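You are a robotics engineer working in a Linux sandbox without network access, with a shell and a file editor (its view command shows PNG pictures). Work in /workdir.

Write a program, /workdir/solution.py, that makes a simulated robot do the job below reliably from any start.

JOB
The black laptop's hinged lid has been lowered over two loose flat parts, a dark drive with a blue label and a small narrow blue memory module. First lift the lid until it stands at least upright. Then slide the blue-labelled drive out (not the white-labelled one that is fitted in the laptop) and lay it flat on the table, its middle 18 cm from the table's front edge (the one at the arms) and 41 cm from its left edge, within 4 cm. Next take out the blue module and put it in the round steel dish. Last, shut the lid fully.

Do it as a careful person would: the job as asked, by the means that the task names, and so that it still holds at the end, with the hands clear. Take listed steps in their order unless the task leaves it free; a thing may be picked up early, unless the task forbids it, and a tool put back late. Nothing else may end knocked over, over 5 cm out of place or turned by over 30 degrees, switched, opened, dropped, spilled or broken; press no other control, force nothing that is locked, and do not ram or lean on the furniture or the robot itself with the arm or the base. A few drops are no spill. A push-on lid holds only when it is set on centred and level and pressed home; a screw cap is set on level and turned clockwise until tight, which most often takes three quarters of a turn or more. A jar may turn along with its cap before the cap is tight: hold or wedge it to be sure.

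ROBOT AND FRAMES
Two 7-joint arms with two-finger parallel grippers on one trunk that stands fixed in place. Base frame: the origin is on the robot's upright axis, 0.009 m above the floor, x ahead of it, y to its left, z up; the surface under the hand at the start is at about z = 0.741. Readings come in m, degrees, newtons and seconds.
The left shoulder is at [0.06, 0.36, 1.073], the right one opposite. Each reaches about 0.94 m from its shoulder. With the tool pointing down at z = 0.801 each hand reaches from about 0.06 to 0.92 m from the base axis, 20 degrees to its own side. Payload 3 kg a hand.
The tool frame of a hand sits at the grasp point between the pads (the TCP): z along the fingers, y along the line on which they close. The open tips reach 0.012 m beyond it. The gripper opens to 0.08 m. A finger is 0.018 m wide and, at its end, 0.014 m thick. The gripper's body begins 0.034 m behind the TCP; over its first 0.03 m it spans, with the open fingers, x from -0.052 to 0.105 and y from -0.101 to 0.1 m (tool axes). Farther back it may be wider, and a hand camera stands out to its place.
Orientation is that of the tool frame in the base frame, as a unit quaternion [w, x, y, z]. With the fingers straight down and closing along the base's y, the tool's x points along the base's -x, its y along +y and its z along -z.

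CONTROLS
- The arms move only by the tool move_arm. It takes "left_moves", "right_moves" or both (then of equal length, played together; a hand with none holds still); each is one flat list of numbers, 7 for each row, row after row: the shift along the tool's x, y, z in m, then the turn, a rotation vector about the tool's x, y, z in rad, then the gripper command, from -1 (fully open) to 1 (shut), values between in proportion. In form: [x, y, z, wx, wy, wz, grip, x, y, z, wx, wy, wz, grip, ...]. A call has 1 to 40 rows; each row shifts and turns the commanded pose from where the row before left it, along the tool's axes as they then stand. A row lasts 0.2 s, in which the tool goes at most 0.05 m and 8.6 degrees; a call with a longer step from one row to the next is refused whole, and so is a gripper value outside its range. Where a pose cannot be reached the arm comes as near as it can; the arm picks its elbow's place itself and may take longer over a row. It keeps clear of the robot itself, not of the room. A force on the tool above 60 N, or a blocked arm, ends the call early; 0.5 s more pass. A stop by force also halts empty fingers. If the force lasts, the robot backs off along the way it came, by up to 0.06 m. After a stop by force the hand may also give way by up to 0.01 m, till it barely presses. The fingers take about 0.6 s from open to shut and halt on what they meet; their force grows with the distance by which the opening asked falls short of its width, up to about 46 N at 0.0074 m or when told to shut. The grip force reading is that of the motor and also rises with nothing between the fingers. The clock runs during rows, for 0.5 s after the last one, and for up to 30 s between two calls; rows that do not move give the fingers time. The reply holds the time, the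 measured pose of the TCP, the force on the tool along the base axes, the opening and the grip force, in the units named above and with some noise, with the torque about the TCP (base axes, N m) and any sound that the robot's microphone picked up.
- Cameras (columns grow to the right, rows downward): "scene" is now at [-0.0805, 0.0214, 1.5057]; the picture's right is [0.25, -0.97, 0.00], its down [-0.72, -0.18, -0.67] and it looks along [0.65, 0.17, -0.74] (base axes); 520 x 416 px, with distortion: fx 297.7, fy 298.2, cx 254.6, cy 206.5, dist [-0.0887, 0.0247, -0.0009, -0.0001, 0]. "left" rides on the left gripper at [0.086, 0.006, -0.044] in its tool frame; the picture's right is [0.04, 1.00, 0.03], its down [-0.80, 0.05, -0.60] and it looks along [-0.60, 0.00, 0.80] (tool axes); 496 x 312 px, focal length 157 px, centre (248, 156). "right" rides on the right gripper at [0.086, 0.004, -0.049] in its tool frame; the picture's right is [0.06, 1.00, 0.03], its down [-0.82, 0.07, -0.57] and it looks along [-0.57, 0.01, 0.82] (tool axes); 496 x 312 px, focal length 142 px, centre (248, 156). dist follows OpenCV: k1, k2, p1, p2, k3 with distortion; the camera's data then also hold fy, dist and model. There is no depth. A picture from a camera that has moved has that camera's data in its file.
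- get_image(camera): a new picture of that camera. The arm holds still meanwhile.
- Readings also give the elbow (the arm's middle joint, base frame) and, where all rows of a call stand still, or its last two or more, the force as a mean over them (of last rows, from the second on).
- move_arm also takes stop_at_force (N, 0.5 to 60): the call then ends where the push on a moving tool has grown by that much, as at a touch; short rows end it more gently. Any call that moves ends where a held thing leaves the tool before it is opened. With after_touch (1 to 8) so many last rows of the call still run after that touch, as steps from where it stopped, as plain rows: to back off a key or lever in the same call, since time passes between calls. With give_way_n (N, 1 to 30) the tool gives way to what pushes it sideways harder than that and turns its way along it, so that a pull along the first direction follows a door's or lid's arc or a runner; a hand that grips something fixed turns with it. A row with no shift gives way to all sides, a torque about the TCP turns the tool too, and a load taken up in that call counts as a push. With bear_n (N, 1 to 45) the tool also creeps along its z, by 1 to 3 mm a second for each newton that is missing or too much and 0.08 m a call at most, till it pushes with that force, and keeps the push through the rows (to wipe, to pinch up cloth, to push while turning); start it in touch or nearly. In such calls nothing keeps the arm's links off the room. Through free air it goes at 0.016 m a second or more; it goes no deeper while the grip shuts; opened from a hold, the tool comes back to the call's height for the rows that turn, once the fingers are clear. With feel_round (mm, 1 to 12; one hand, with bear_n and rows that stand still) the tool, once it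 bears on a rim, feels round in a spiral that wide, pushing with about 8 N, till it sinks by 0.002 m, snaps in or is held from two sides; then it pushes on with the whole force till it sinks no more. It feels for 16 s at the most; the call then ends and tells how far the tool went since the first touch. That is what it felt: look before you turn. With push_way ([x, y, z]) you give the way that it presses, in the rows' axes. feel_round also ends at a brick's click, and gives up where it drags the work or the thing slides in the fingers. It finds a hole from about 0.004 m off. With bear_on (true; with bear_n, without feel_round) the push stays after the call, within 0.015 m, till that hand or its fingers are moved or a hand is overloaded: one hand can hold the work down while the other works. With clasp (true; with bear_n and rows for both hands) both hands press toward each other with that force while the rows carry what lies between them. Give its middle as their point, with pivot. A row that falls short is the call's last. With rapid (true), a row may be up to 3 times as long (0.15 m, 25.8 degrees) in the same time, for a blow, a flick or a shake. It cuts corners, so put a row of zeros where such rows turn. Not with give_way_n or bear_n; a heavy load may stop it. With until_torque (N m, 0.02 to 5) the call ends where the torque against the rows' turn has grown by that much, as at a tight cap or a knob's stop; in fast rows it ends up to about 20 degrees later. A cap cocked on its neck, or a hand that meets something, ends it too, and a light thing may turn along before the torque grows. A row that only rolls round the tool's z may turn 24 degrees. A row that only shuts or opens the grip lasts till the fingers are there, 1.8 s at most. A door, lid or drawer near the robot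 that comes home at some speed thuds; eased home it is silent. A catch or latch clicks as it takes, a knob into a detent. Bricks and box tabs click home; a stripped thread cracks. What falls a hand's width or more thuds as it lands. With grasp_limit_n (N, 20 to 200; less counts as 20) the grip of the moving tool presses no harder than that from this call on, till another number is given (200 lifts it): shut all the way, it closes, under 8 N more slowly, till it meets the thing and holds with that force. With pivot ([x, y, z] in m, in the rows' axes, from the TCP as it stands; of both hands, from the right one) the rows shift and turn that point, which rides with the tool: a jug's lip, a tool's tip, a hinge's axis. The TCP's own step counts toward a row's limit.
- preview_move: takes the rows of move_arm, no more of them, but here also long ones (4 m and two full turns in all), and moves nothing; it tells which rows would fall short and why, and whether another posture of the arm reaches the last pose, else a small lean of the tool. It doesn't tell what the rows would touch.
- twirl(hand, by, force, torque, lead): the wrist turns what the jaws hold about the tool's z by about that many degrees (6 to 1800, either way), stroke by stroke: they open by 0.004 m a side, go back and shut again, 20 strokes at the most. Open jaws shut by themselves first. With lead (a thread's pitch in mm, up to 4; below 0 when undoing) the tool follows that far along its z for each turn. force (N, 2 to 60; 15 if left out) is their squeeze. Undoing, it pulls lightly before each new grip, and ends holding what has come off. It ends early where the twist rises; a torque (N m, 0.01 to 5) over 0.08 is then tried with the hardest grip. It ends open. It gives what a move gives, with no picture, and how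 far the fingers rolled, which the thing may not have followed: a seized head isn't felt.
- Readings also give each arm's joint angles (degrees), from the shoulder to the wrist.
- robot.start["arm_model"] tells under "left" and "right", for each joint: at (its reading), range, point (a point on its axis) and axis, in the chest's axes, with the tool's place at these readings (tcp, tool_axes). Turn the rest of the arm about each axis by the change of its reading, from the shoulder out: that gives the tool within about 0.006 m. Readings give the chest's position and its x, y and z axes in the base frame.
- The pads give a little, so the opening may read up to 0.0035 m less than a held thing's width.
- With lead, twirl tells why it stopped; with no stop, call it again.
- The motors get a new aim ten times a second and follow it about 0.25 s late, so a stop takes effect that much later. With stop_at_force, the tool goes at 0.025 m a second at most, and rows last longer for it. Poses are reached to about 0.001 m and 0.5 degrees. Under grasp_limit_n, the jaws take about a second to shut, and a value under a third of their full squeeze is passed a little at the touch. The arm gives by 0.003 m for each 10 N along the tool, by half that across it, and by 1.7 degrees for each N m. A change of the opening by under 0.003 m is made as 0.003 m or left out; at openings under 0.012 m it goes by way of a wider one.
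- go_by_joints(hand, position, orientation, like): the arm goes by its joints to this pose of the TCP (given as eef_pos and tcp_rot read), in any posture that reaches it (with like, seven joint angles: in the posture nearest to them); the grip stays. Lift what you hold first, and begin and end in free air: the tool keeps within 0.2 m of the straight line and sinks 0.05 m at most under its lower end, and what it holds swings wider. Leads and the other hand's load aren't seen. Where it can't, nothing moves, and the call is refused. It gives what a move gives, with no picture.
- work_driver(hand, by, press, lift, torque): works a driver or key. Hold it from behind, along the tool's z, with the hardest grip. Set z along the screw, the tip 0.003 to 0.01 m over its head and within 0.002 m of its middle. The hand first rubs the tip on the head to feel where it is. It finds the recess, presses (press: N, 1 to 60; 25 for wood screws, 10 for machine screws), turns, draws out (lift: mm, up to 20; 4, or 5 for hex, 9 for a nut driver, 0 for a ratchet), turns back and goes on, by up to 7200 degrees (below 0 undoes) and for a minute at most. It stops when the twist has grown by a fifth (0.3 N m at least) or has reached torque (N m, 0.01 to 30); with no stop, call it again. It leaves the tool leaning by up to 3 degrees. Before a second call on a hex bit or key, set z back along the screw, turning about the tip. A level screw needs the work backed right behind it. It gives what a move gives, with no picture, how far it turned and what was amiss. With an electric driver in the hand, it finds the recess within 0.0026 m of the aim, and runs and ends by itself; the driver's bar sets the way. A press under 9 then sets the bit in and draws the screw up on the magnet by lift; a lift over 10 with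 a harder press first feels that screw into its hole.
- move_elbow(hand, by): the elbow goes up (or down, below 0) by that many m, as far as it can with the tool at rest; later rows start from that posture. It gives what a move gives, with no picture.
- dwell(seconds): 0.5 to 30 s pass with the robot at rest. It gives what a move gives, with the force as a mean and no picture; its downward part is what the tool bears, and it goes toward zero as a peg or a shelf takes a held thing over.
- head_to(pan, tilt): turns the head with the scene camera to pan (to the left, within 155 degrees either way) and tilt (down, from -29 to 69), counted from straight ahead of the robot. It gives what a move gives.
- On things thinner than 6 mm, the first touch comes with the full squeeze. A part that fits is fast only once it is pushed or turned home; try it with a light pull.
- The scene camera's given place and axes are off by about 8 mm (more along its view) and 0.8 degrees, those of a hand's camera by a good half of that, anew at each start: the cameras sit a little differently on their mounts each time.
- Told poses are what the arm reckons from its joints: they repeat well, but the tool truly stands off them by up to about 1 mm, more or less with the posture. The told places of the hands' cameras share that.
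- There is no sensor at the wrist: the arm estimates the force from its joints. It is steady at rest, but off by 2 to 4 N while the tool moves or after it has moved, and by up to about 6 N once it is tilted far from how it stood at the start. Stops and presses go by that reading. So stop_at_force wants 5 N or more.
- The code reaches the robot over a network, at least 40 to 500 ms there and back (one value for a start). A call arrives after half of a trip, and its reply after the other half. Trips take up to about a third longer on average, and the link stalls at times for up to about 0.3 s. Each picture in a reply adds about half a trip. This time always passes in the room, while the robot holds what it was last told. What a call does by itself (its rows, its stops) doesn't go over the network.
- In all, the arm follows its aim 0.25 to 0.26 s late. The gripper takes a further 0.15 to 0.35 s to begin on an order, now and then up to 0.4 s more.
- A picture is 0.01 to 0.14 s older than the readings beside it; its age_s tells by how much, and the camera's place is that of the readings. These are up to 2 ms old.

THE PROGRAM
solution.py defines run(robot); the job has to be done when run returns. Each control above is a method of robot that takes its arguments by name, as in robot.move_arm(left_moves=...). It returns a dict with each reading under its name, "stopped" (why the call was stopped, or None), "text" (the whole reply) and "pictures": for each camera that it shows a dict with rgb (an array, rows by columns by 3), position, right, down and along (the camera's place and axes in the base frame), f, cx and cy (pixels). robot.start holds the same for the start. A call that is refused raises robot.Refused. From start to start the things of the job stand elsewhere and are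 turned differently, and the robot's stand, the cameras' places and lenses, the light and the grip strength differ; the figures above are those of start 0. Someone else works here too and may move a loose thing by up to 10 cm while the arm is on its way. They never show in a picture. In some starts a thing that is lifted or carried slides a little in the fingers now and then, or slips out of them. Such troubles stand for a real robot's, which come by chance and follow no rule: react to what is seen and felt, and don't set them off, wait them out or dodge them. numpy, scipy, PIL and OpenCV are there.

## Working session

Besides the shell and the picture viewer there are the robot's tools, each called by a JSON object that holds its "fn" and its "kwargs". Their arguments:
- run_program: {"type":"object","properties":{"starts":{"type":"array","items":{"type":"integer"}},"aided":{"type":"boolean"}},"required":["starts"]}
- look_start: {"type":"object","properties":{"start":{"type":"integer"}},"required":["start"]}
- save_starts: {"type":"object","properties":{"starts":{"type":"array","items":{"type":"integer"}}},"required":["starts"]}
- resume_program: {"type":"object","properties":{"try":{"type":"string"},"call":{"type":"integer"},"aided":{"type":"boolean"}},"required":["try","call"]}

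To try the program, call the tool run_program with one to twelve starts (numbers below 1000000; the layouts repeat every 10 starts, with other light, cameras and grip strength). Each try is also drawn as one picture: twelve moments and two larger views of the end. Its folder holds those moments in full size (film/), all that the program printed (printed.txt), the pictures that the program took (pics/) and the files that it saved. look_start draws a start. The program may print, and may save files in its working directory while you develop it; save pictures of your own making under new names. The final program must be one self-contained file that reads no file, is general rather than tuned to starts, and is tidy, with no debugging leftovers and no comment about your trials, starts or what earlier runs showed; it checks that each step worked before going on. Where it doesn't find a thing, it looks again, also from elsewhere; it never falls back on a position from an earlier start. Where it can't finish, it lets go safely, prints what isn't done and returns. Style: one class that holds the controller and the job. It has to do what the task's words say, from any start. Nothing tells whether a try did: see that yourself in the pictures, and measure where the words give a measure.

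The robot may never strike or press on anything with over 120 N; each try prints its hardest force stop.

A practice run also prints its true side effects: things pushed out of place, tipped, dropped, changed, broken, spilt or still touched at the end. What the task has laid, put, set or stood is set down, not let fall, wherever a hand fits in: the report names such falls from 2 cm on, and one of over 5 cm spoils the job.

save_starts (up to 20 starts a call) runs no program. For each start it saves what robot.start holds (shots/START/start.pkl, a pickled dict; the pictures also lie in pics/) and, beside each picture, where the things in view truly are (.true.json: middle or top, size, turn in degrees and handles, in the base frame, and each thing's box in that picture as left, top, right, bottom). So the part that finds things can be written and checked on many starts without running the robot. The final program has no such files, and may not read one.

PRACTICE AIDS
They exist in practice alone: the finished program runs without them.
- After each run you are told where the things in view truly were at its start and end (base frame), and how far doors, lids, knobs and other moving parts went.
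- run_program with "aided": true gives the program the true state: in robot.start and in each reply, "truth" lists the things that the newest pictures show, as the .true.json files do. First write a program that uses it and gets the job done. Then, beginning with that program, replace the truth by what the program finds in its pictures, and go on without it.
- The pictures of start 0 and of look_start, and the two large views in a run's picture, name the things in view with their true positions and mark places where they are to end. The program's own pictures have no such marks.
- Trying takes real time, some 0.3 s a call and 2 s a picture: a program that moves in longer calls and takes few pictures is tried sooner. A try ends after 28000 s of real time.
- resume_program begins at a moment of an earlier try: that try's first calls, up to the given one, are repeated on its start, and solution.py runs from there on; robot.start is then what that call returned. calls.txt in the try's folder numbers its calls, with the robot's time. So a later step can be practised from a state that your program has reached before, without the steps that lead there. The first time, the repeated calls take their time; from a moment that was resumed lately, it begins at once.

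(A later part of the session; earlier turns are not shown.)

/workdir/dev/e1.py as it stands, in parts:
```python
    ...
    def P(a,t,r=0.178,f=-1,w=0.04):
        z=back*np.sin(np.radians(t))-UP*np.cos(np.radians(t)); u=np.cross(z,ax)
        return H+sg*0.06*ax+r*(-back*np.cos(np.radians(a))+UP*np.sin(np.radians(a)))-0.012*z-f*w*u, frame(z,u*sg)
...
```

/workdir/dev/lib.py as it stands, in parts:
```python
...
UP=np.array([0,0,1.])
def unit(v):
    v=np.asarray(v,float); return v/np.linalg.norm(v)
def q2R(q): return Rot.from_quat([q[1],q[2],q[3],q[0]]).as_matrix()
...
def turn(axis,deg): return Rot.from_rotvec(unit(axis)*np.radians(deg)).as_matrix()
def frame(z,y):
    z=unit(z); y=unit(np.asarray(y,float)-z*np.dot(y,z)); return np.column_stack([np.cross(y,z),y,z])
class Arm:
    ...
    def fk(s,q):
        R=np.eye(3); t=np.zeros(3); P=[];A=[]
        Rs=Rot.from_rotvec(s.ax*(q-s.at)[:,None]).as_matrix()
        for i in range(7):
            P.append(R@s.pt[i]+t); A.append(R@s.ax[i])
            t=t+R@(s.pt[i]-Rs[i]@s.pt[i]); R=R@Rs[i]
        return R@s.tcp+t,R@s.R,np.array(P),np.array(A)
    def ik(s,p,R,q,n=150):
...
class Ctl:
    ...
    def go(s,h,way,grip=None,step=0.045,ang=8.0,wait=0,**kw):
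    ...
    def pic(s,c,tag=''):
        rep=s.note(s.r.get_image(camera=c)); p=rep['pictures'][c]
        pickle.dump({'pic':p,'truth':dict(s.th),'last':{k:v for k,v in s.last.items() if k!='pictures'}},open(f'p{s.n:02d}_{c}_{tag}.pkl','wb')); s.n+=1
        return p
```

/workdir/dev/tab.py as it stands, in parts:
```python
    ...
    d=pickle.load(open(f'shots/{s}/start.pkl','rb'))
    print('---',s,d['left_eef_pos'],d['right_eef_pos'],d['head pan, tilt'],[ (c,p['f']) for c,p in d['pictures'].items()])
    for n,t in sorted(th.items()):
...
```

View /workdir/runs/003_start0/film.png

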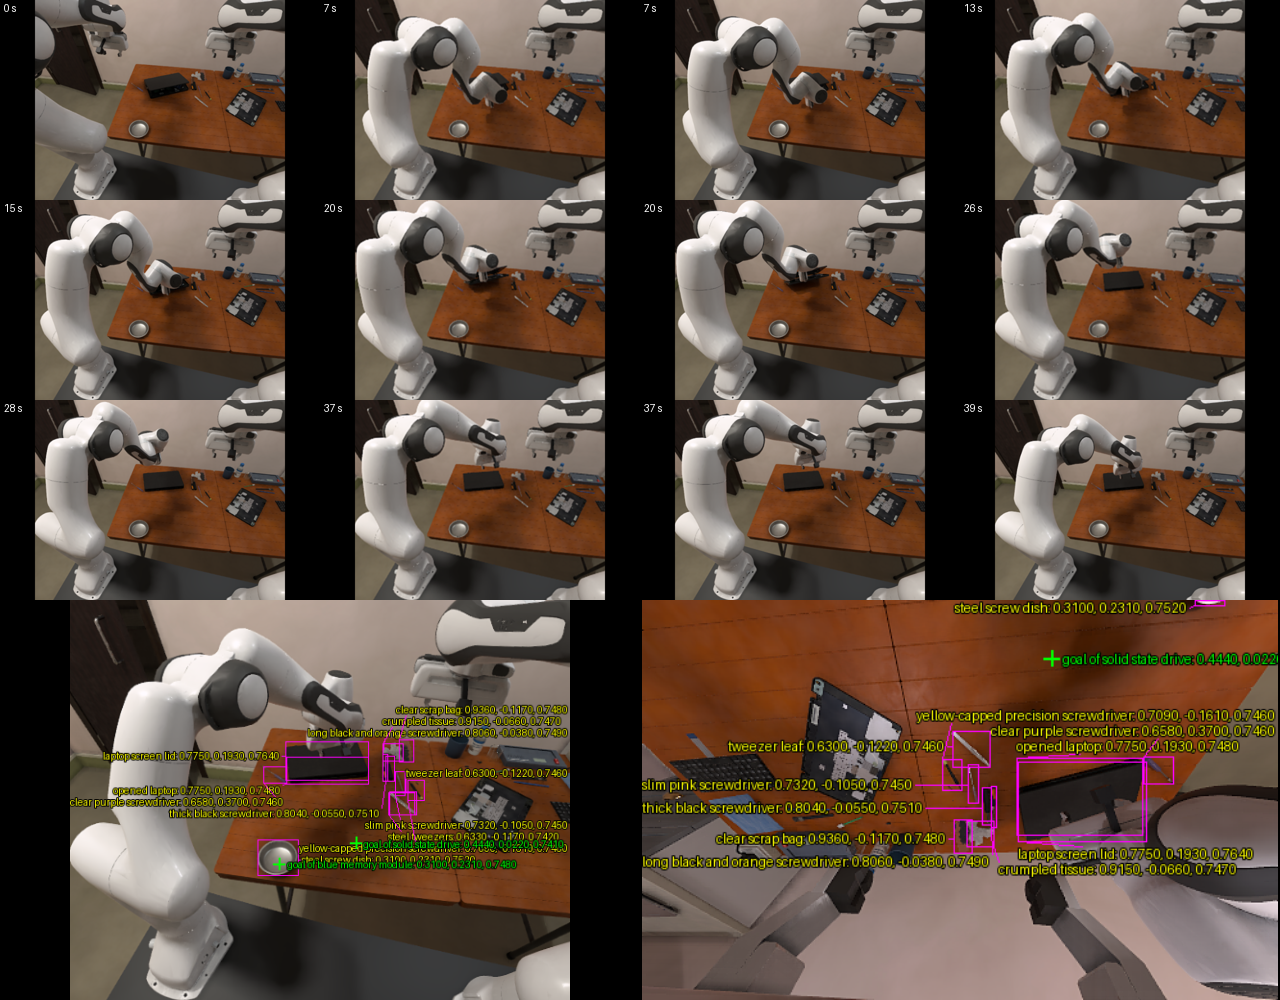

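```bash
cd /workdir && cat > dev/mont.py <<'E'
import sys,numpy as np
from PIL import Image
# usage: mont.py out cols scale gamma files...
out,cols,sc,g=sys.argv[1],int(sys.argv[2]),float(sys.argv[3]),float(sys.argv[4])
ims=[Image.open(f).convert('RGB') for f in sys.argv[5:]]
ims=[Image.fromarray((255*(np.asarray(i)/255.)**g).astype('uint8')).resize((int(i.width*sc),int(i.height*sc)),Image.LANCZOS) for i in ims]
w=max(i.width for i in ims);h=max(i.height for i in ims)
M=Image.new('RGB',(w*cols,h*((len(ims)+cols-1)//cols)))
for k,i in enumerate(ims): M.paste(i,((k%cols)*w,(k//cols)*h))
M.save(out)
E
P=runs/003_start0/pics; python3 dev/mont.py dev/m.png 2 2 0.6 $P/002_left.png $P/006_left.png $P/009_left.png $P/032_left.png
```

```text
(no output)
```

View /workdir/dev/m.png

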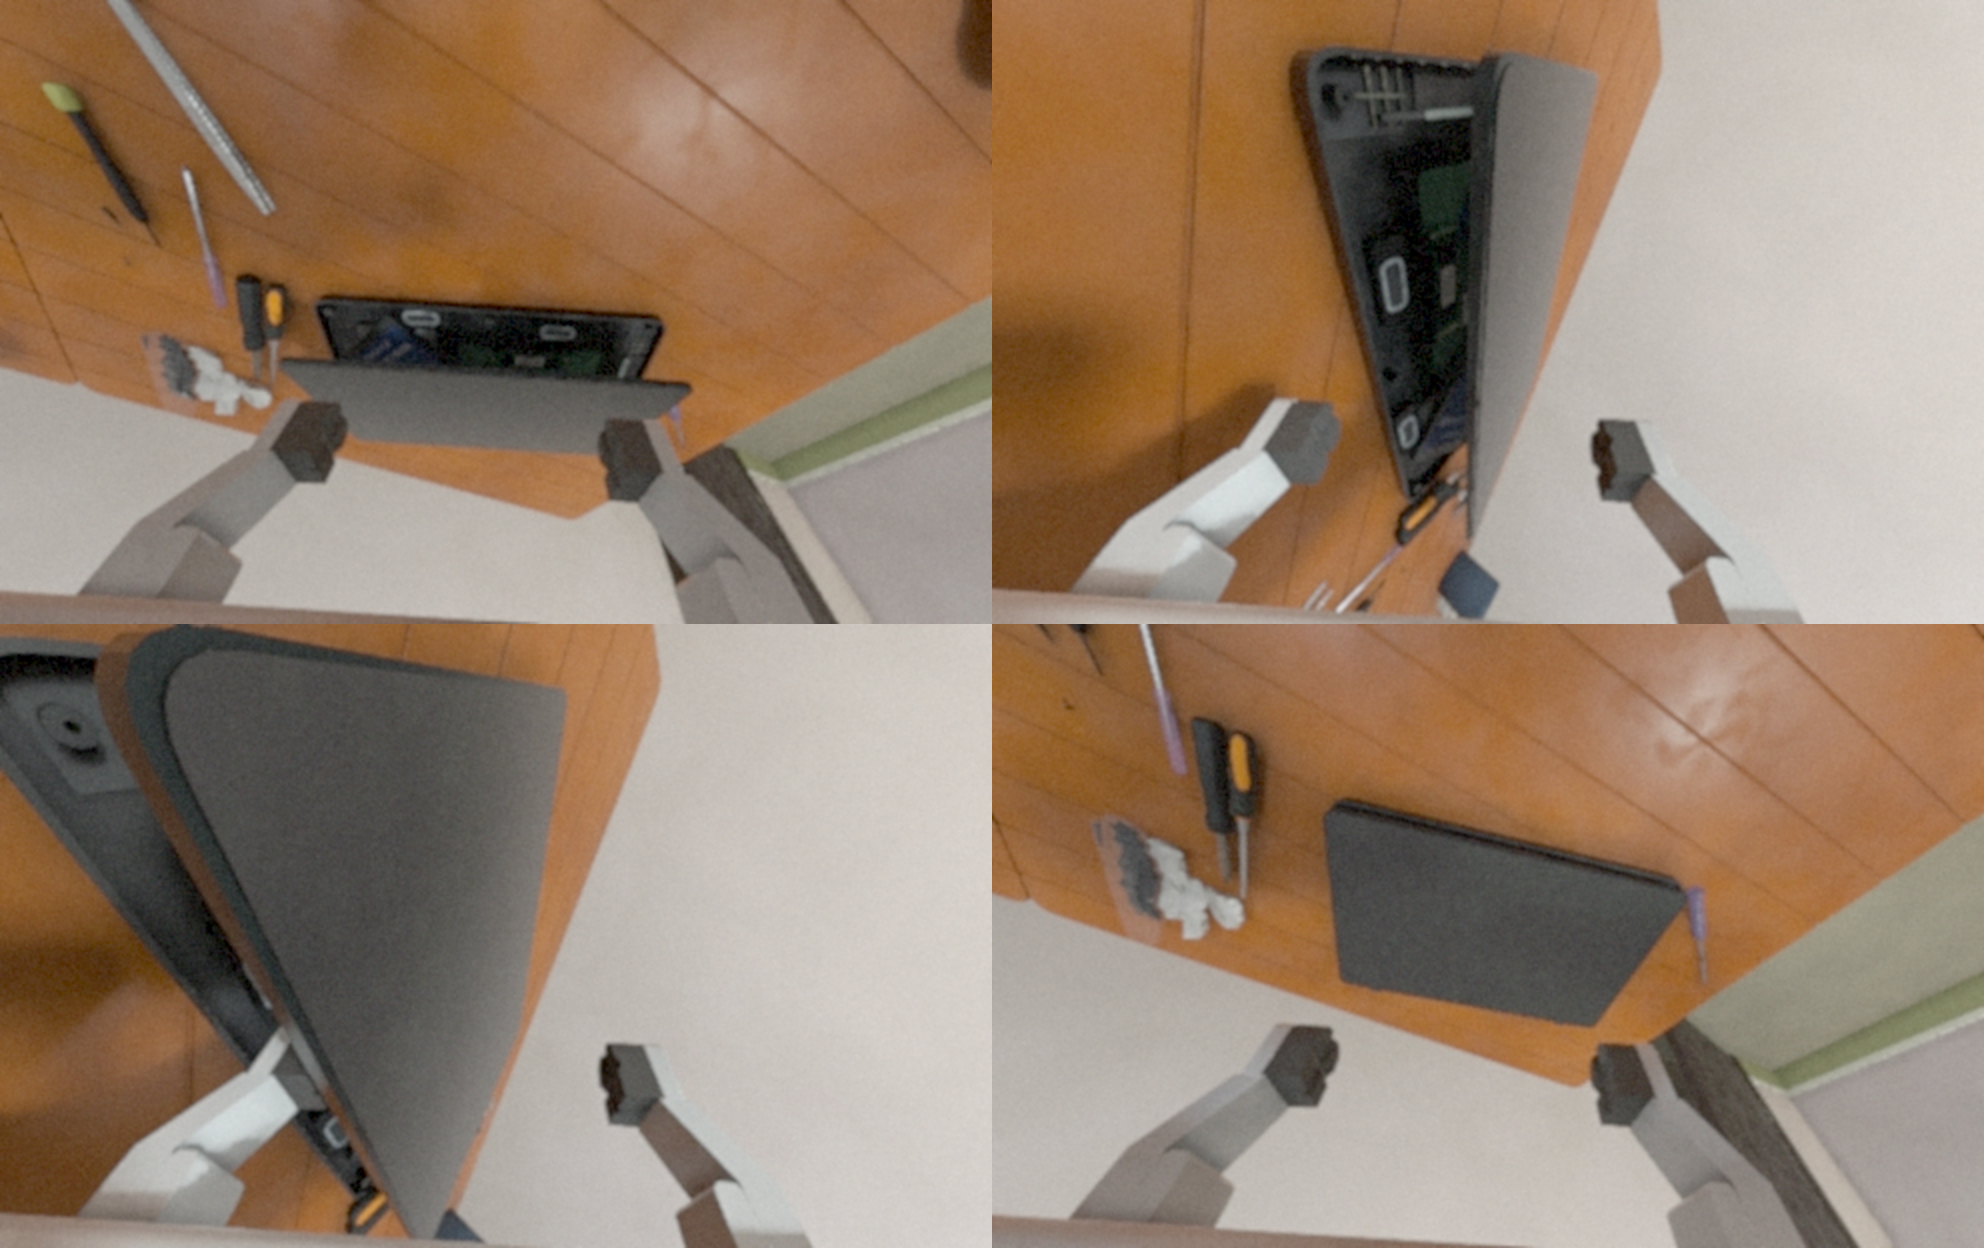

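```bash
cd /workdir/dev && cat > hold.py <<'E'
from lib import *
import itertools
np.set_printoptions(precision=3,suppress=True,linewidth=150)
def hand(w):
    tip=np.array([[x,y,z] for x in(-.009,.009) for y in (w,w+.014) for z in (.012,)])
    other=np.array([[x,-y,z] for x in(-.009,.009) for y in (w,w+.014) for z in (.012,-.01)]+[[x,s*(w+.026),-.03] for x in(-.0105,.0105) for s in (1,-1)])
    body=np.array([[sx*x,y,z] for sx in(1,-1) for x,z in((.024,-.034),(.032,-.06),(.032,-.1)) for y in np.linspace(-.101,.101,15)])
    cam=np.array([[x,y,z] for x,z in((.1,-.034),(.11,-.055),(.075,-.05),(.05,-.06)) for y in(-.02,.02)])
    wr=np.array([[.055*np.cos(a),.055*np.sin(a),z] for a in np.linspace(0,6.28,12) for z in(-.11,-.16)])
    return tip,other,np.r_[body,cam,wr]
# laptop frame: X = back (into laptop), Y = left, Z up from the table; hinge at X=0,Z=.017
def clear(P):
    X,Y,Z=P.T
    r=np.hypot(X,Z-.017); below=-((Z-.017)*np.cos(.262)+X*np.sin(.262))-.002
    return np.maximum(np.hypot(np.maximum(r-.2,0),np.maximum(np.abs(Y)-.151,0))-1e-6+np.minimum(np.maximum(r-.2,np.abs(Y)-.151),0),below).min()
res=[]
for w in(0,.04):
  tip,other,body=hand(w)
  for lat in(0,-.11):
    for t in range(25,75,5):
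      for yaw in range(-90,120,15):
        for roll in range(-180,180,15):
            R=turn(UP,yaw)@turn([0,1,0],-t)@frame(-UP,[0,1,0])@turn(UP,roll)
            T=tip@R.T; c=T[np.argsort(T[:,2])[:1]].mean(0)
            p=np.array([-.193,lat,.0125])-c
            B=body@R.T+p; O=other@R.T+p
            cl=min(clear(B),clear(O)); h=B[:,2].min(); side=B[np.abs(B[:,1])>.16][:,2].min(initial=1)-.019
            res.append((min(cl,h,side),w,lat,t,yaw,roll,cl,h,side))
res=np.array(res)
for w in(0,.04):
  for lat in(0,-.11):
    for yaw in range(-60,120,15):
        r=res[(res[:,1]==w)&(res[:,2]==lat)&(res[:,4]==yaw)]; r=r[np.argsort(-r[:,0])[:2]]
        print(r[0],r[1,[0,3,5]])
    print()
E
python3 hold.py; cd ..; python3 -c "
from PIL import Image
im=Image.new('RGB',(1600,800))
im.paste(Image.open('shots/0/pics/000_scene.png').crop((340,20,470,150)).resize((800,800),Image.LANCZOS),(0,0))
im.paste(Image.open('shots/0/pics/000_scene.png').crop((90,10,220,140)).resize((800,800),Image.LANCZOS),(800,0))
im.save('dev/m.png')"
```

```text
[ -0.011   0.      0.     40.    -60.    -60.     -0.011  -0.006   0.981] [ -0.012  70.    165.   ]
[ -0.006   0.      0.     40.    -45.    -45.     -0.006   0.001   0.981] [ -0.006  45.    -45.   ]
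[ -0.003   0.      0.     40.    -30.    -45.     -0.003   0.001   0.981] [ -0.005  35.    -30.   ]
[   0.007    0.       0.      70.     -15.    -180.       0.007    0.013    0.981] [   0.004   65.    -180.   ]
[   0.018    0.       0.      65.       0.    -180.       0.02     0.018    0.981] [   0.013   70.    -180.   ]
[   0.009    0.       0.      70.      15.    -180.       0.009    0.013    0.981] [   0.006   65.    -180.   ]
[   0.003    0.       0.      70.      30.    -180.       0.003    0.013    0.981] [  -0.   65. -180.]
[  -0.002    0.       0.      65.      45.    -165.      -0.001   -0.002    0.981] [-0.006 40.    45.   ]
[  -0.009    0.       0.      70.      60.    -165.      -0.009   -0.007    0.044] [-0.013 40.    60.   ]
[  -0.017    0.       0.      70.      75.    -165.      -0.017   -0.007    0.012] [-0.022 35.    75.   ]
[  -0.025    0.       0.      70.      90.    -165.      -0.025   -0.007    0.012] [ -0.026  35.    105.   ]
[ -0.034   0.      0.     25.    105.    105.     -0.034   0.011   0.981] [ -0.035  30.    -75.   ]

[ -0.011   0.     -0.11   40.    -60.    -60.     -0.011  -0.006   0.08 ] [ -0.012  70.    165.   ]
[ -0.006   0.     -0.11   40.    -45.    -45.     -0.006   0.001   0.061] [ -0.006  45.    -45.   ]
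[ -0.003   0.     -0.11   40.    -30.    -45.     -0.003   0.001   0.055] [ -0.005  35.    -30.   ]
[   0.001    0.      -0.11    60.     -15.    -180.       0.001    0.023    0.004] [  0.  60. 165.]
[   0.004    0.      -0.11    60.       0.    -180.       0.011    0.023    0.004] [   0.002   55.    -180.   ]
[  0.004   0.     -0.11   55.     15.    165.      0.004   0.006   0.017] [   0.004   60.    -180.   ]
[   0.004    0.      -0.11    60.      30.    -180.       0.004    0.023    0.004] [   0.001   55.    -180.   ]
[   0.001    0.      -0.11    60.      45.    -180.       0.001    0.023    0.004] [  -0.001   65.    -180.   ]
[  -0.001    0.      -0.11    65.      60.    -180.       0.002    0.018   -0.001] [  -0.001   60.    -180.   ]
[  -0.003    0.      -0.11    65.      75.    -180.      -0.003    0.018   -0.001] [  -0.006   70.    -180.   ]
[  -0.009    0.      -0.11    70.      90.    -180.      -0.009    0.013   -0.006] [  -0.01   50.   -165.  ]
[  -0.014    0.      -0.11    60.     105.    -165.      -0.014    0.003   -0.009] [  -0.017   65.    -165.   ]

[ -0.002   0.04    0.     60.    -60.    -45.     -0.002  -0.002   0.981] [ -0.005  55.    -60.   ]
[  0.003   0.04    0.     55.    -45.    -45.      0.003   0.003   0.981] [  0.001  50.    -45.   ]
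[  0.001   0.04    0.     45.    -30.    -30.      0.003   0.001   0.981] [ -0.  40. -30.]
[   0.002    0.04     0.      65.     -15.    -180.       0.002    0.018    0.02 ] [ -0.002  35.    -15.   ]
[   0.018    0.04     0.      65.       0.    -180.       0.02     0.018    0.981] [   0.013   70.    -180.   ]
[   0.013    0.04     0.      70.      15.    -180.       0.016    0.013    0.981] [   0.012   60.    -165.   ]
[   0.01     0.04     0.      60.      30.    -165.       0.01     0.012    0.981] [   0.008   70.    -180.   ]
[   0.004    0.04     0.      70.      45.    -180.       0.004    0.013    0.981] [   0.003   70.    -165.   ]
[  -0.002    0.04     0.      70.      60.    -165.      -0.002    0.003    0.981] [  -0.004   65.    -150.   ]
[  -0.008    0.04     0.      70.      75.    -150.      -0.008   -0.006    0.981] [  -0.016   65.    -150.   ]
[  -0.019    0.04     0.      70.      90.    -150.      -0.019   -0.006    0.035] [ -0.024  30.    105.   ]
[  -0.027    0.04     0.      70.     105.    -150.      -0.027   -0.006    0.035] [  -0.029   70.    -135.   ]

[ -0.002   0.04   -0.11   60.    -60.    -45.     -0.002  -0.002   0.093] [ -0.005  55.    -60.   ]
[  0.003   0.04   -0.11   55.    -45.    -45.      0.003   0.003   0.01 ] [  0.001  50.    -45.   ]
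[  0.004   0.04   -0.11   50.    -30.    -45.      0.004   0.008   0.014] [  0.003  55.    -45.   ]
[   0.005    0.04    -0.11    70.     -15.    -180.       0.005    0.013    0.981] [   0.002   65.    -180.   ]
[   0.013    0.04    -0.11    70.       0.    -180.       0.029    0.013    0.981] [   0.011   60.    -180.   ]
[   0.008    0.04    -0.11    55.      15.    -180.       0.009    0.027    0.008] [   0.004   60.    -180.   ]
[   0.004    0.04    -0.11    60.      30.    -180.       0.004    0.023    0.004] [   0.001   55.    -180.   ]
[   0.001    0.04    -0.11    50.      45.    -165.       0.001    0.022    0.003] [   0.001   60.    -180.   ]
[   0.       0.04    -0.11    50.      60.    -165.       0.       0.022    0.003] [  -0.001   65.    -180.   ]
[  -0.002    0.04    -0.11    55.      75.    -165.      -0.       0.017   -0.002] [  -0.002   65.    -180.   ]
[  -0.004    0.04    -0.11    55.      90.    -165.      -0.004    0.017   -0.002] [  -0.006   70.    -180.   ]
[  -0.007    0.04    -0.11    70.     105.    -180.      -0.007    0.013   -0.006] [  -0.007   65.    -165.   ]
```

View /workdir/dev/m.png

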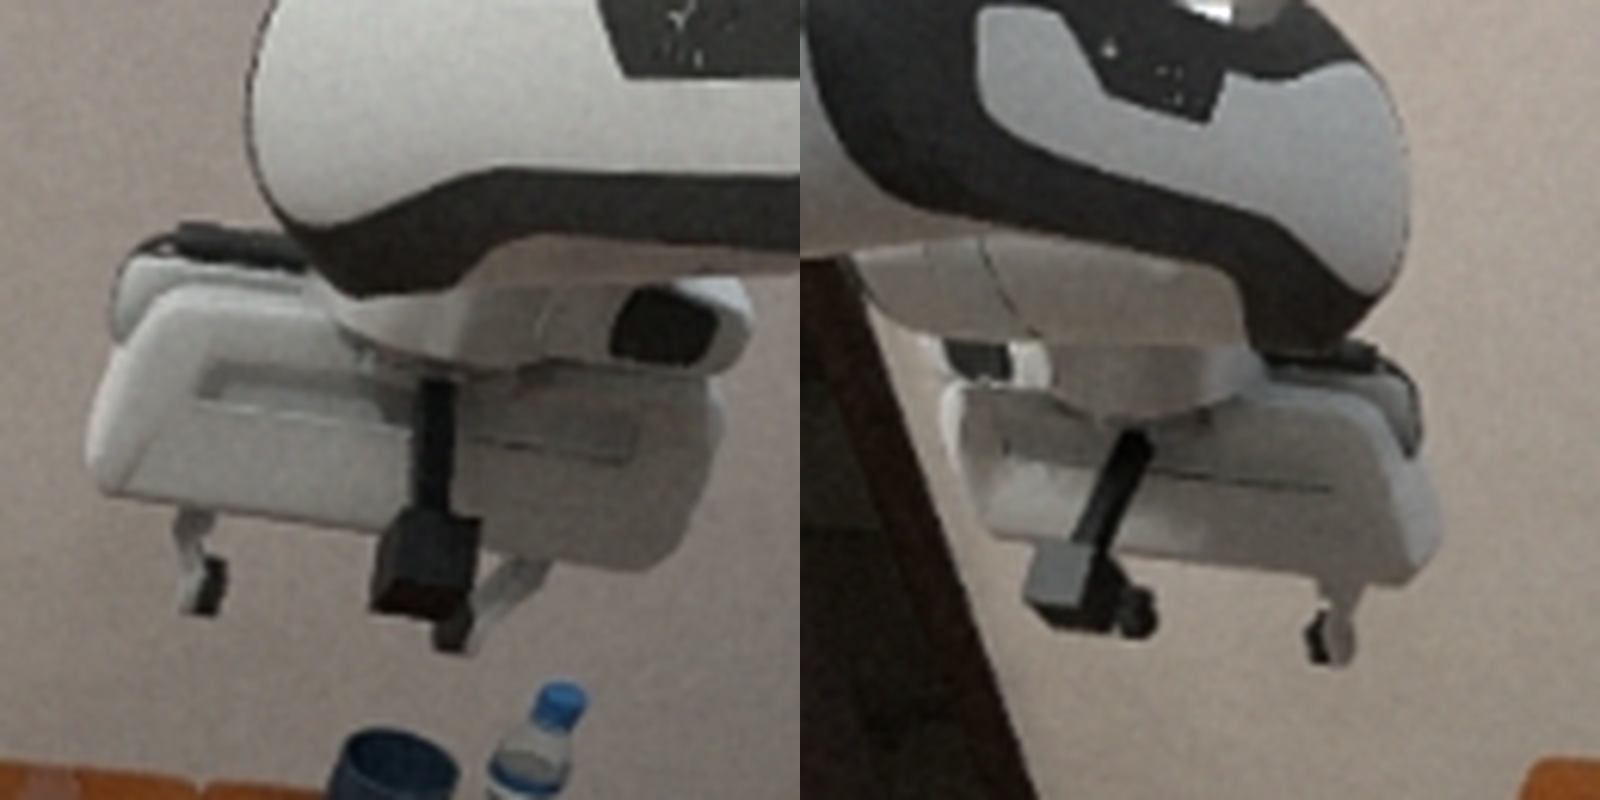

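```bash
cd /workdir/dev && cat > ik3.py <<'E'
from lib import *
import json,sys
np.set_printoptions(precision=3,suppress=True,linewidth=170)
rng=np.random.default_rng(0)
for s,h in((0,'right'),(1,'right'),(4,'right'),(7,'right'),(2,'right'),(2,'left'),(3,'left')):
    d=pickle.load(open(f'../shots/{s}/start.pkl','rb'))
    lid=[t for t in json.load(open(f'../shots/{s}/pics/000_scene.true.json'))['things'] if 'lid' in t['name']][0]
    ax=unit(lid['axis']); H=np.array(lid['pivot']); back=np.cross(ax,UP)
    sg=1 if h=='left' else -1
    A=Arm(d['arm_model'][h],np.array(d['chest position']))
    t=np.radians(62)
    R=frame(back*np.sin(t)-UP*np.cos(t),-ax); p=H-0.2*back+sg*0.06*ax+0.01*UP
    sols=[]
    for k in range(60):
        q,e=A.ik(p,R,rng.uniform(A.lo,A.hi)*[.5,1,.5,1,1,1,1],80)
        if e<2e-4 and q[1]>0: sols.append(q)
    print(s,h)
    seen=[]
    for q in sorted(sols,key=lambda q:q[0]):
        if any(np.abs(q-o).max()<0.3 for o in seen): continue
        seen.append(q)
        _,_,P,_=A.fk(q)
        print('   ',np.degrees(q).round(),'margin',np.degrees(np.minimum(q-A.lo,A.hi-q)).min().round(),'elbow',P[3],'wrist',P[4])
E
python3 ik3.py
```

```text
0 right
1 right
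4 right
    [ -31.   66.   55.  120. -164.   55.  -57.] margin 0.0 elbow [ 0.357 -0.463  1.16 ] wrist [ 0.501 -0.192  0.915]
    [  -8.   47.   33.  118. -158.   47.  -34.] margin 6.0 elbow [ 0.341 -0.353  1.239] wrist [ 0.508 -0.166  0.938]
    [  12.   41.   15.  116. -157.   42.  -21.] margin 7.0 elbow [ 0.317 -0.285  1.259] wrist [ 0.509 -0.147  0.946]
    [  74.   57.  -46.  111. -163.   25.   33.] margin 1.0 elbow [ 0.197 -0.091  1.198] wrist [ 0.491 -0.069  0.938]
7 right
    [ -27.   92.   69.  108. -164.   75.  -76.] margin 0.0 elbow [ 0.375 -0.436  1.031] wrist [ 0.504 -0.092  0.892]
    [ -13.   67.   52.  105. -147.   64.  -56.] margin 17.0 elbow [ 0.378 -0.365  1.148] wrist [ 0.517 -0.079  0.917]
    [  13.   51.   23.  102. -133.   49.  -38.] margin 31.0 elbow [ 0.338 -0.262  1.214] wrist [ 0.526 -0.061  0.934]
    [  48.   50.  -17.   98. -123.   30.  -22.] margin 41.0 elbow [ 0.274 -0.159  1.216] wrist [ 0.533 -0.039  0.945]
    [  64.   71.  -25.   94.   63.  -33. -184.] margin 0.0 elbow [ 0.231 -0.084  1.108] wrist [0.453 0.001 0.796]
    [ 84.  89. -60.  78. 164.  -8. 103.] margin 0.0 elbow [ 0.163 -0.052  1.035] wrist [0.486 0.08  0.856]
2 right
    [ -35.   85.   65.  113. -164.   67.  -73.] margin 0.0 elbow [ 0.363 -0.483  1.065] wrist [ 0.516 -0.163  0.896]
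    [ -24.   67.   54.  111. -155.   60.  -57.] margin 9.0 elbow [ 0.37  -0.426  1.15 ] wrist [ 0.526 -0.153  0.915]
    [  -6.   52.   35.  109. -147.   51.  -41.] margin 17.0 elbow [ 0.354 -0.344  1.213] wrist [ 0.534 -0.137  0.932]
    [  33.   45.   -6.  105. -140.   35.  -18.] margin 24.0 elbow [ 0.301 -0.214  1.238] wrist [ 0.541 -0.105  0.947]
    [  51.   49.  -25.  103. -139.   26.   -5.] margin 25.0 elbow [ 0.268 -0.158  1.222] wrist [ 0.543 -0.086  0.951]
    [  67.   59.  -43.   99. -142.   17.   13.] margin 22.0 elbow [ 0.231 -0.106  1.185] wrist [ 0.541 -0.058  0.949]
    [  77.   78.  -51.  113.   17.  -31. -123.] margin 2.0 elbow [ 0.196 -0.063  1.085] wrist [ 0.481 -0.154  0.831]
    [ 86.  93. -69. 113. -13. -31. -78.] margin 2.0 elbow [ 0.161 -0.053  1.024] wrist [ 0.512 -0.165  0.889]
    [ 89.  92. -64.  93. 164.   6. 107.] margin 0.0 elbow [ 0.138 -0.047  1.024] wrist [0.487 0.004 0.851]
2 left
    [ -25.   75.   60.  110. -155.   69.  -63.] margin 9.0 elbow [0.377 0.426 1.112] wrist [0.514 0.12  0.909]
    [  -2.   54.   36.  107. -141.   55.  -43.] margin 23.0 elbow [0.356 0.324 1.206] wrist [0.526 0.102 0.93 ]
    [  16.   47.   16.  105. -134.   45.  -33.] margin 30.0 elbow [0.328 0.258 1.229] wrist [0.531 0.089 0.939]
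    [  35.   46.   -5.  103. -130.   36.  -23.] margin 34.0 elbow [0.297 0.201 1.232] wrist [0.534 0.077 0.944]
    [  67.   59.  -42.   98. -125.   17.   -2.] margin 39.0 elbow [0.23  0.104 1.185] wrist [0.539 0.044 0.951]
    [  79.   75.  -59.   91. -135.    2.   27.] margin 24.0 elbow [0.188 0.062 1.114] wrist [0.536 0.002 0.942]
    [ 86.  90. -61.  85. 164.  -3. 105.] margin 0.0 elbow [0.154 0.05  1.034] wrist [ 0.49  -0.045  0.854]
    [ 86.  87. -63. 112.  -4. -22. -90.] margin 11.0 elbow [0.154 0.048 1.05 ] wrist [0.495 0.129 0.873]
3 left
```

```bash
cd /workdir && cat > dev/e2.py <<'E'
def run(robot):
    np.set_printoptions(precision=4,suppress=True,linewidth=200)
    c=Ctl(robot)
    Rd=frame(-UP,[0,1,0])
    # left camera looks sideways at the right hand
    RL=turn(UP,-90)@turn([0,1,0],-53)@Rd
    c.go('left',[([0.45,0.10,1.10],RL)])
    c.go('right',[([0.45,-0.08,1.0],Rd)])
    c.pic('left','side')
    c.go('right',[([0.45,-0.05,1.0],turn(UP,90)@Rd)])
    c.pic('left','back')
    c.go('right',[([0.45,-0.05,1.0],turn(UP,45)@Rd)])
    c.pic('left','diag')
    c.go('right',[([0.45,-0.05,1.0],turn(UP,-80)@Rd)])
    c.pic('left','front')
E
cat dev/lib.py dev/e2.py > solution.py
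```

```text
(no output)
```

{"fn": "run_program", "kwargs": {"starts": [0], "aided": true}}

```text
start 0: the program ran to its end; ended at 14 s after 9 calls; force stops 0; side effects: none; picture: runs/004_start0/film.png
truly, at the start (base frame, m): laptop screen lid middle [0.736, 0.162, 0.787], turned to 15.0 degrees (shut 0.0, open 130.0); solid state drive middle [0.745, 0.078, 0.755], turned 166.0 degrees; table front strip top [0.43, -0.286, 0.741], turned -83.0 degrees; steel screw dish middle [0.31, 0.231, 0.752], turned -64.0 degrees; clear purple screwdriver middle [0.658, 0.37, 0.746], turned 61.0 degrees; tweezer leaf middle [0.63, -0.122, 0.746], turned to -0.0 degrees (shut 0.0, open 3.0); green socket board middle [0.694, 0.295, 0.75], turned -58.0 degrees; steel tweezers middle [0.633, -0.117, 0.742], turned 52.0 degrees; yellow-capped precision screwdriver middle [0.709, -0.161, 0.746], turned 30.0 degrees; slim pink screwdriver middle [0.732, -0.105, 0.745], turned -164.0 degrees; left laptop speaker middle [0.633, 0.168, 0.748], turned -58.0 degrees
truly, at the end (base frame, m): laptop screen lid middle [0.736, 0.162, 0.787], turned to 15.0 degrees (shut 0.0, open 130.0); solid state drive middle [0.745, 0.078, 0.755], turned 166.0 degrees; table front strip top [0.43, -0.286, 0.741], turned -83.0 degrees; steel screw dish middle [0.31, 0.231, 0.752], turned -64.0 degrees; tweezer leaf middle [0.63, -0.122, 0.746], turned to -0.0 degrees (shut 0.0, open 3.0); steel tweezers middle [0.633, -0.117, 0.742], turned 52.0 degrees; right laptop speaker middle [0.69, 0.063, 0.748], turned -58.0 degrees; yellow-capped precision screwdriver middle [0.709, -0.161, 0.746], turned 30.0 degrees; left laptop speaker middle [0.633, 0.168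, 0.748], turned -58.0 degrees; slim pink screwdriver middle [0.732, -0.105, 0.745], turned -164.0 degrees; long black and orange screwdriver middle [0.806, -0.038, 0.749], turned 9.0 degrees; memory module middle [0.677, 0.172, 0.748], turned -58.0 degrees; thick black screwdriver middle [0.804, -0.055, 0.751], turned 13.0 degrees; hard drive middle [0.759, 0.076, 0.747], turned -58.0 degrees; opened laptop middle [0.732, 0.159, 0.748], turned -58.0 degrees
truly, parts that move: laptop screen lid turns from 0 (shut) to 130 (open) degrees: 15 at the start, 15 to 15 on the way, 15 at the end; tweezer leaf turns from 0 (shut) to 3 (open) degrees: -0 at the start, -0 to -0 on the way, -0 at the end
t3.2 left p [0.4499 0.0997 1.0996] err (array([-0.1, -0.3, -0.4]), np.float64(0.08)) F [-0.4, -1.4, -0.3] w 0.0799 0.1 q [37.5, -22.0, -15.5, 146.1, 60.7, 50.1, -107.2] stop None []
t4.8 right p [ 0.45   -0.0804  0.9994] err (array([ 0. , -0.4, -0.6]), np.float64(0.28)) F [0.4, -0.6, 0.3] w 0.0799 0.0 q [22.8, -6.4, 12.8, 137.3, 1.7, 48.9, 34.5] stop None []
t7.9 right p [ 0.4504 -0.05    1.0011] err (array([0.4, 0. , 1.1]), np.float64(0.3)) F [1.1, -0.5, -0.8] w 0.0799 0.0 q [27.4, -3.4, 11.0, 133.5, 1.1, 49.8, -52.6] stop None []
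t9.8 right p [ 0.4493 -0.0498  0.9997] err (array([-0.7,  0.2, -0.3]), np.float64(0.14)) F [-0.1, -0.7, -0.4] w 0.0799 0.1 q [25.9, -3.4, 12.6, 133.8, 0.8, 49.5, -6.9] stop None []
t13.7 right p [ 0.4491 -0.0501  0.9995] err (array([-0.9, -0.1, -0.5]), np.float64(0.27)) F [0.8, -1.5, -0.7] w 0.0799 0.0 q [21.6, -3.5, 16.8, 134.0, 1.5, 49.3, 117.5] stop None []
```

```bash
cd /workdir && P=runs/004_start0/pics; ls $P; python3 dev/mont.py dev/m.png 2 2 0.8 $(ls $P/*left.png | tail -4)
```

```text
000_left.json
000_left.png
000_right.json
000_right.png
000_scene.json
000_scene.png
003_left.json
003_left.png
006_left.json
006_left.png
008_left.json
008_left.png
011_left.json
011_left.png
```

View /workdir/dev/m.png

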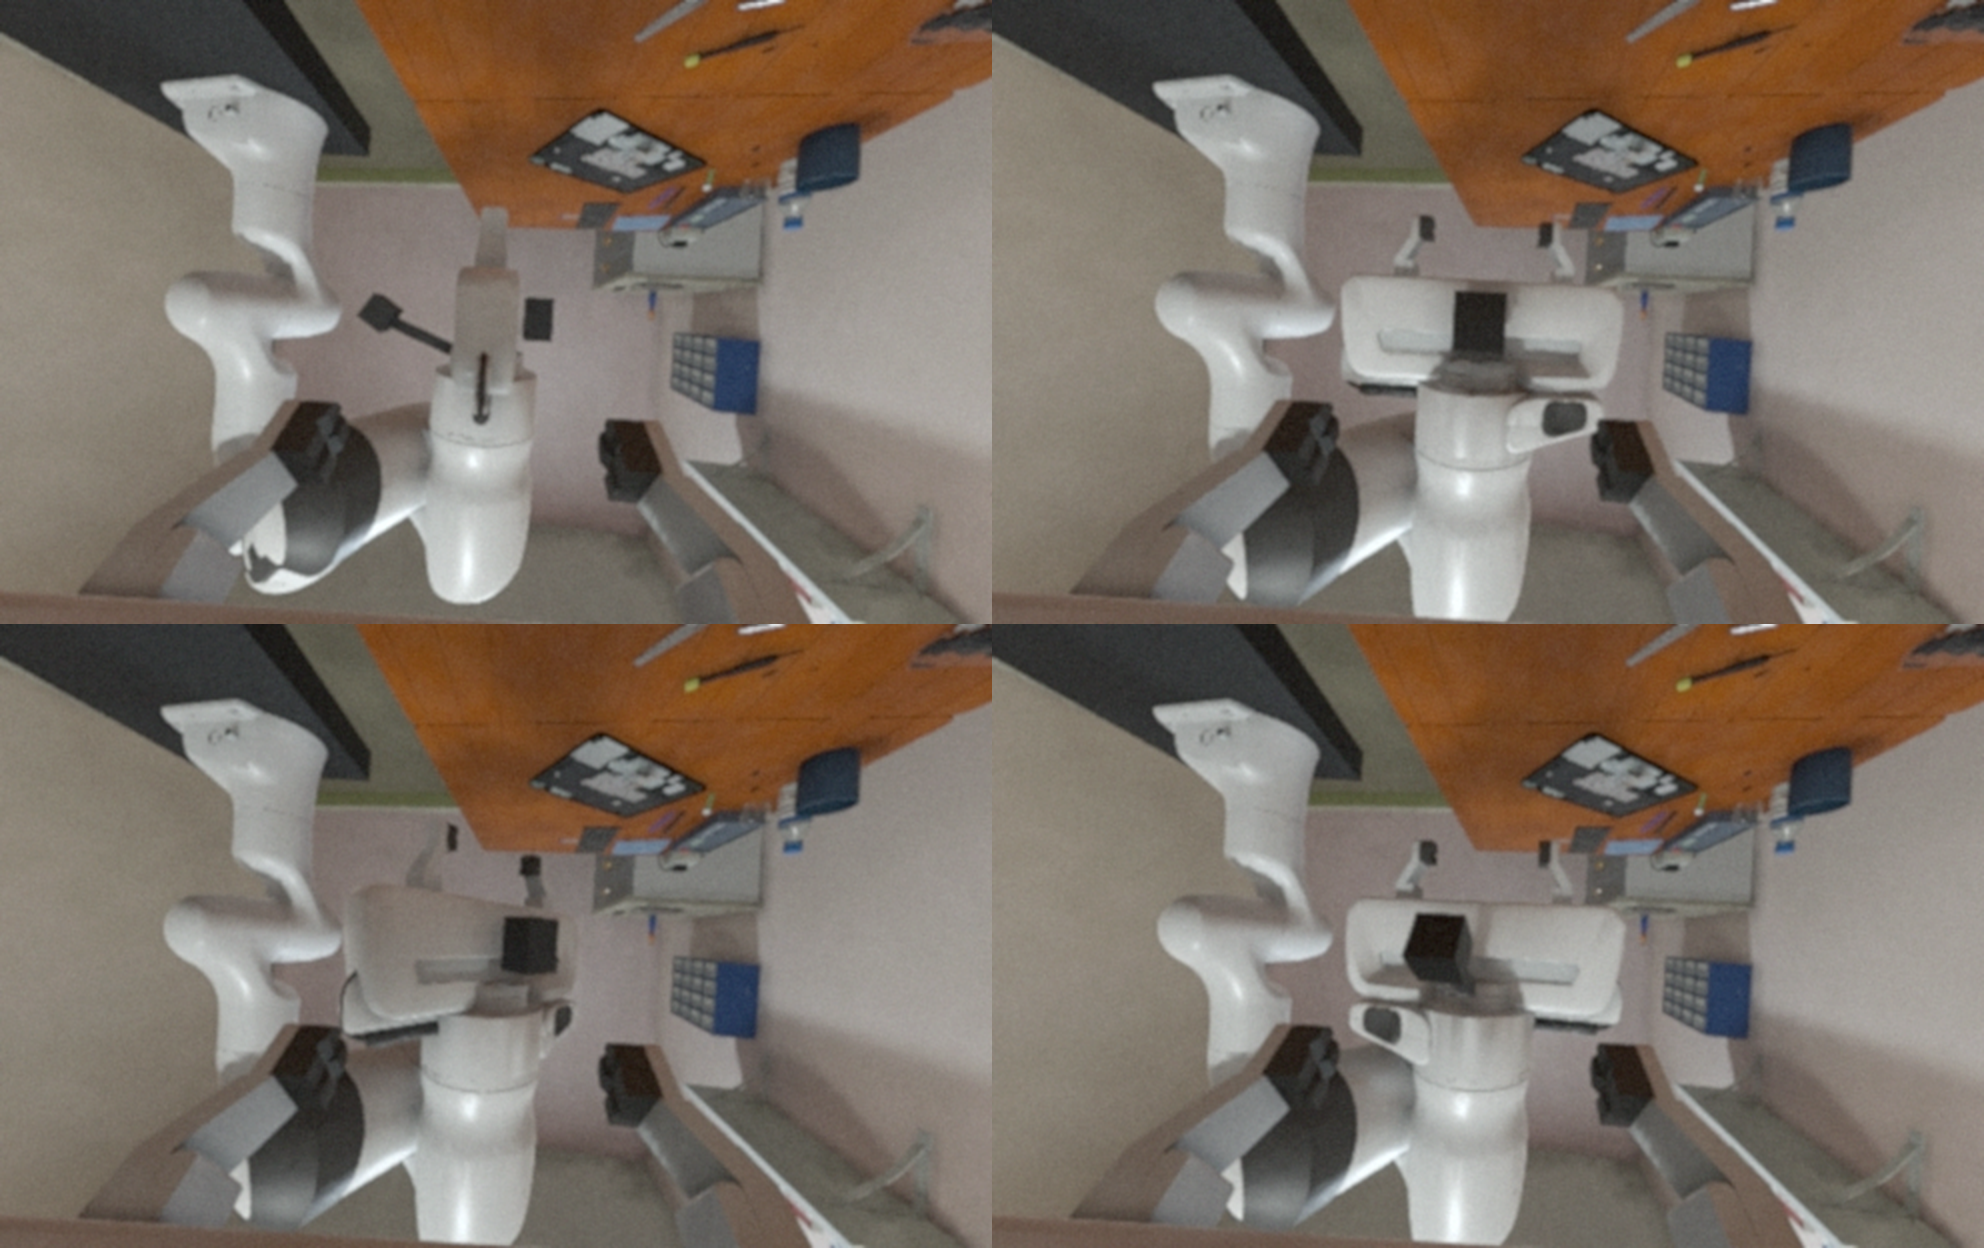

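```bash
cd /workdir/dev && cat > shape.py <<'E'
from lib import *
import cv2
np.set_printoptions(precision=4,suppress=True,linewidth=170)
out=[]
for f,axu,axn,off in(('p00_left_side',0,1,0.0),('p00_left_side',0,1,0.05),('p01_left_back',1,0,0.0)):
    d=pickle.load(open(f'../runs/004_start0/{f}.pkl','rb')); p=d['pic']; L=d['last']
    T=np.array(L['right_eef_pos']); R=q2R(L['right_tcp_rot'])
    u,z=np.meshgrid(np.arange(-.125,.125,.0004),np.arange(-.22,.03,.0004))
    P=T+u[...,None]*R[:,axu]+z[...,None]*R[:,2]+off*R[:,axn]-p['position']
    dd=P@p['along']; im=cv2.remap(p['rgb'],(P@p['right']/dd*p['f']+p['cx']-.5).astype('f'),(P@p['down']/dd*p['f']+p['cy']-.5).astype('f'),cv2.INTER_CUBIC)
    for k in range(-12,13,2):
        x=int((k*.01+.125)/.0004); cv2.line(im,(x,0),(x,700),(0,255,0),1); cv2.putText(im,str(k),(x,15),0,.4,(255,255,0))
    for k in range(-22,3,2):
        y=int((k*.01+.22)/.0004); cv2.line(im,(0,y),(700,y),(0,255,0),1); cv2.putText(im,str(k),(0,y),0,.4,(255,255,0))
    out.append(im)
cv2.imwrite('m.png',np.hstack(out)[...,::-1])
E
python3 shape.py
```

```text
(no output)
```

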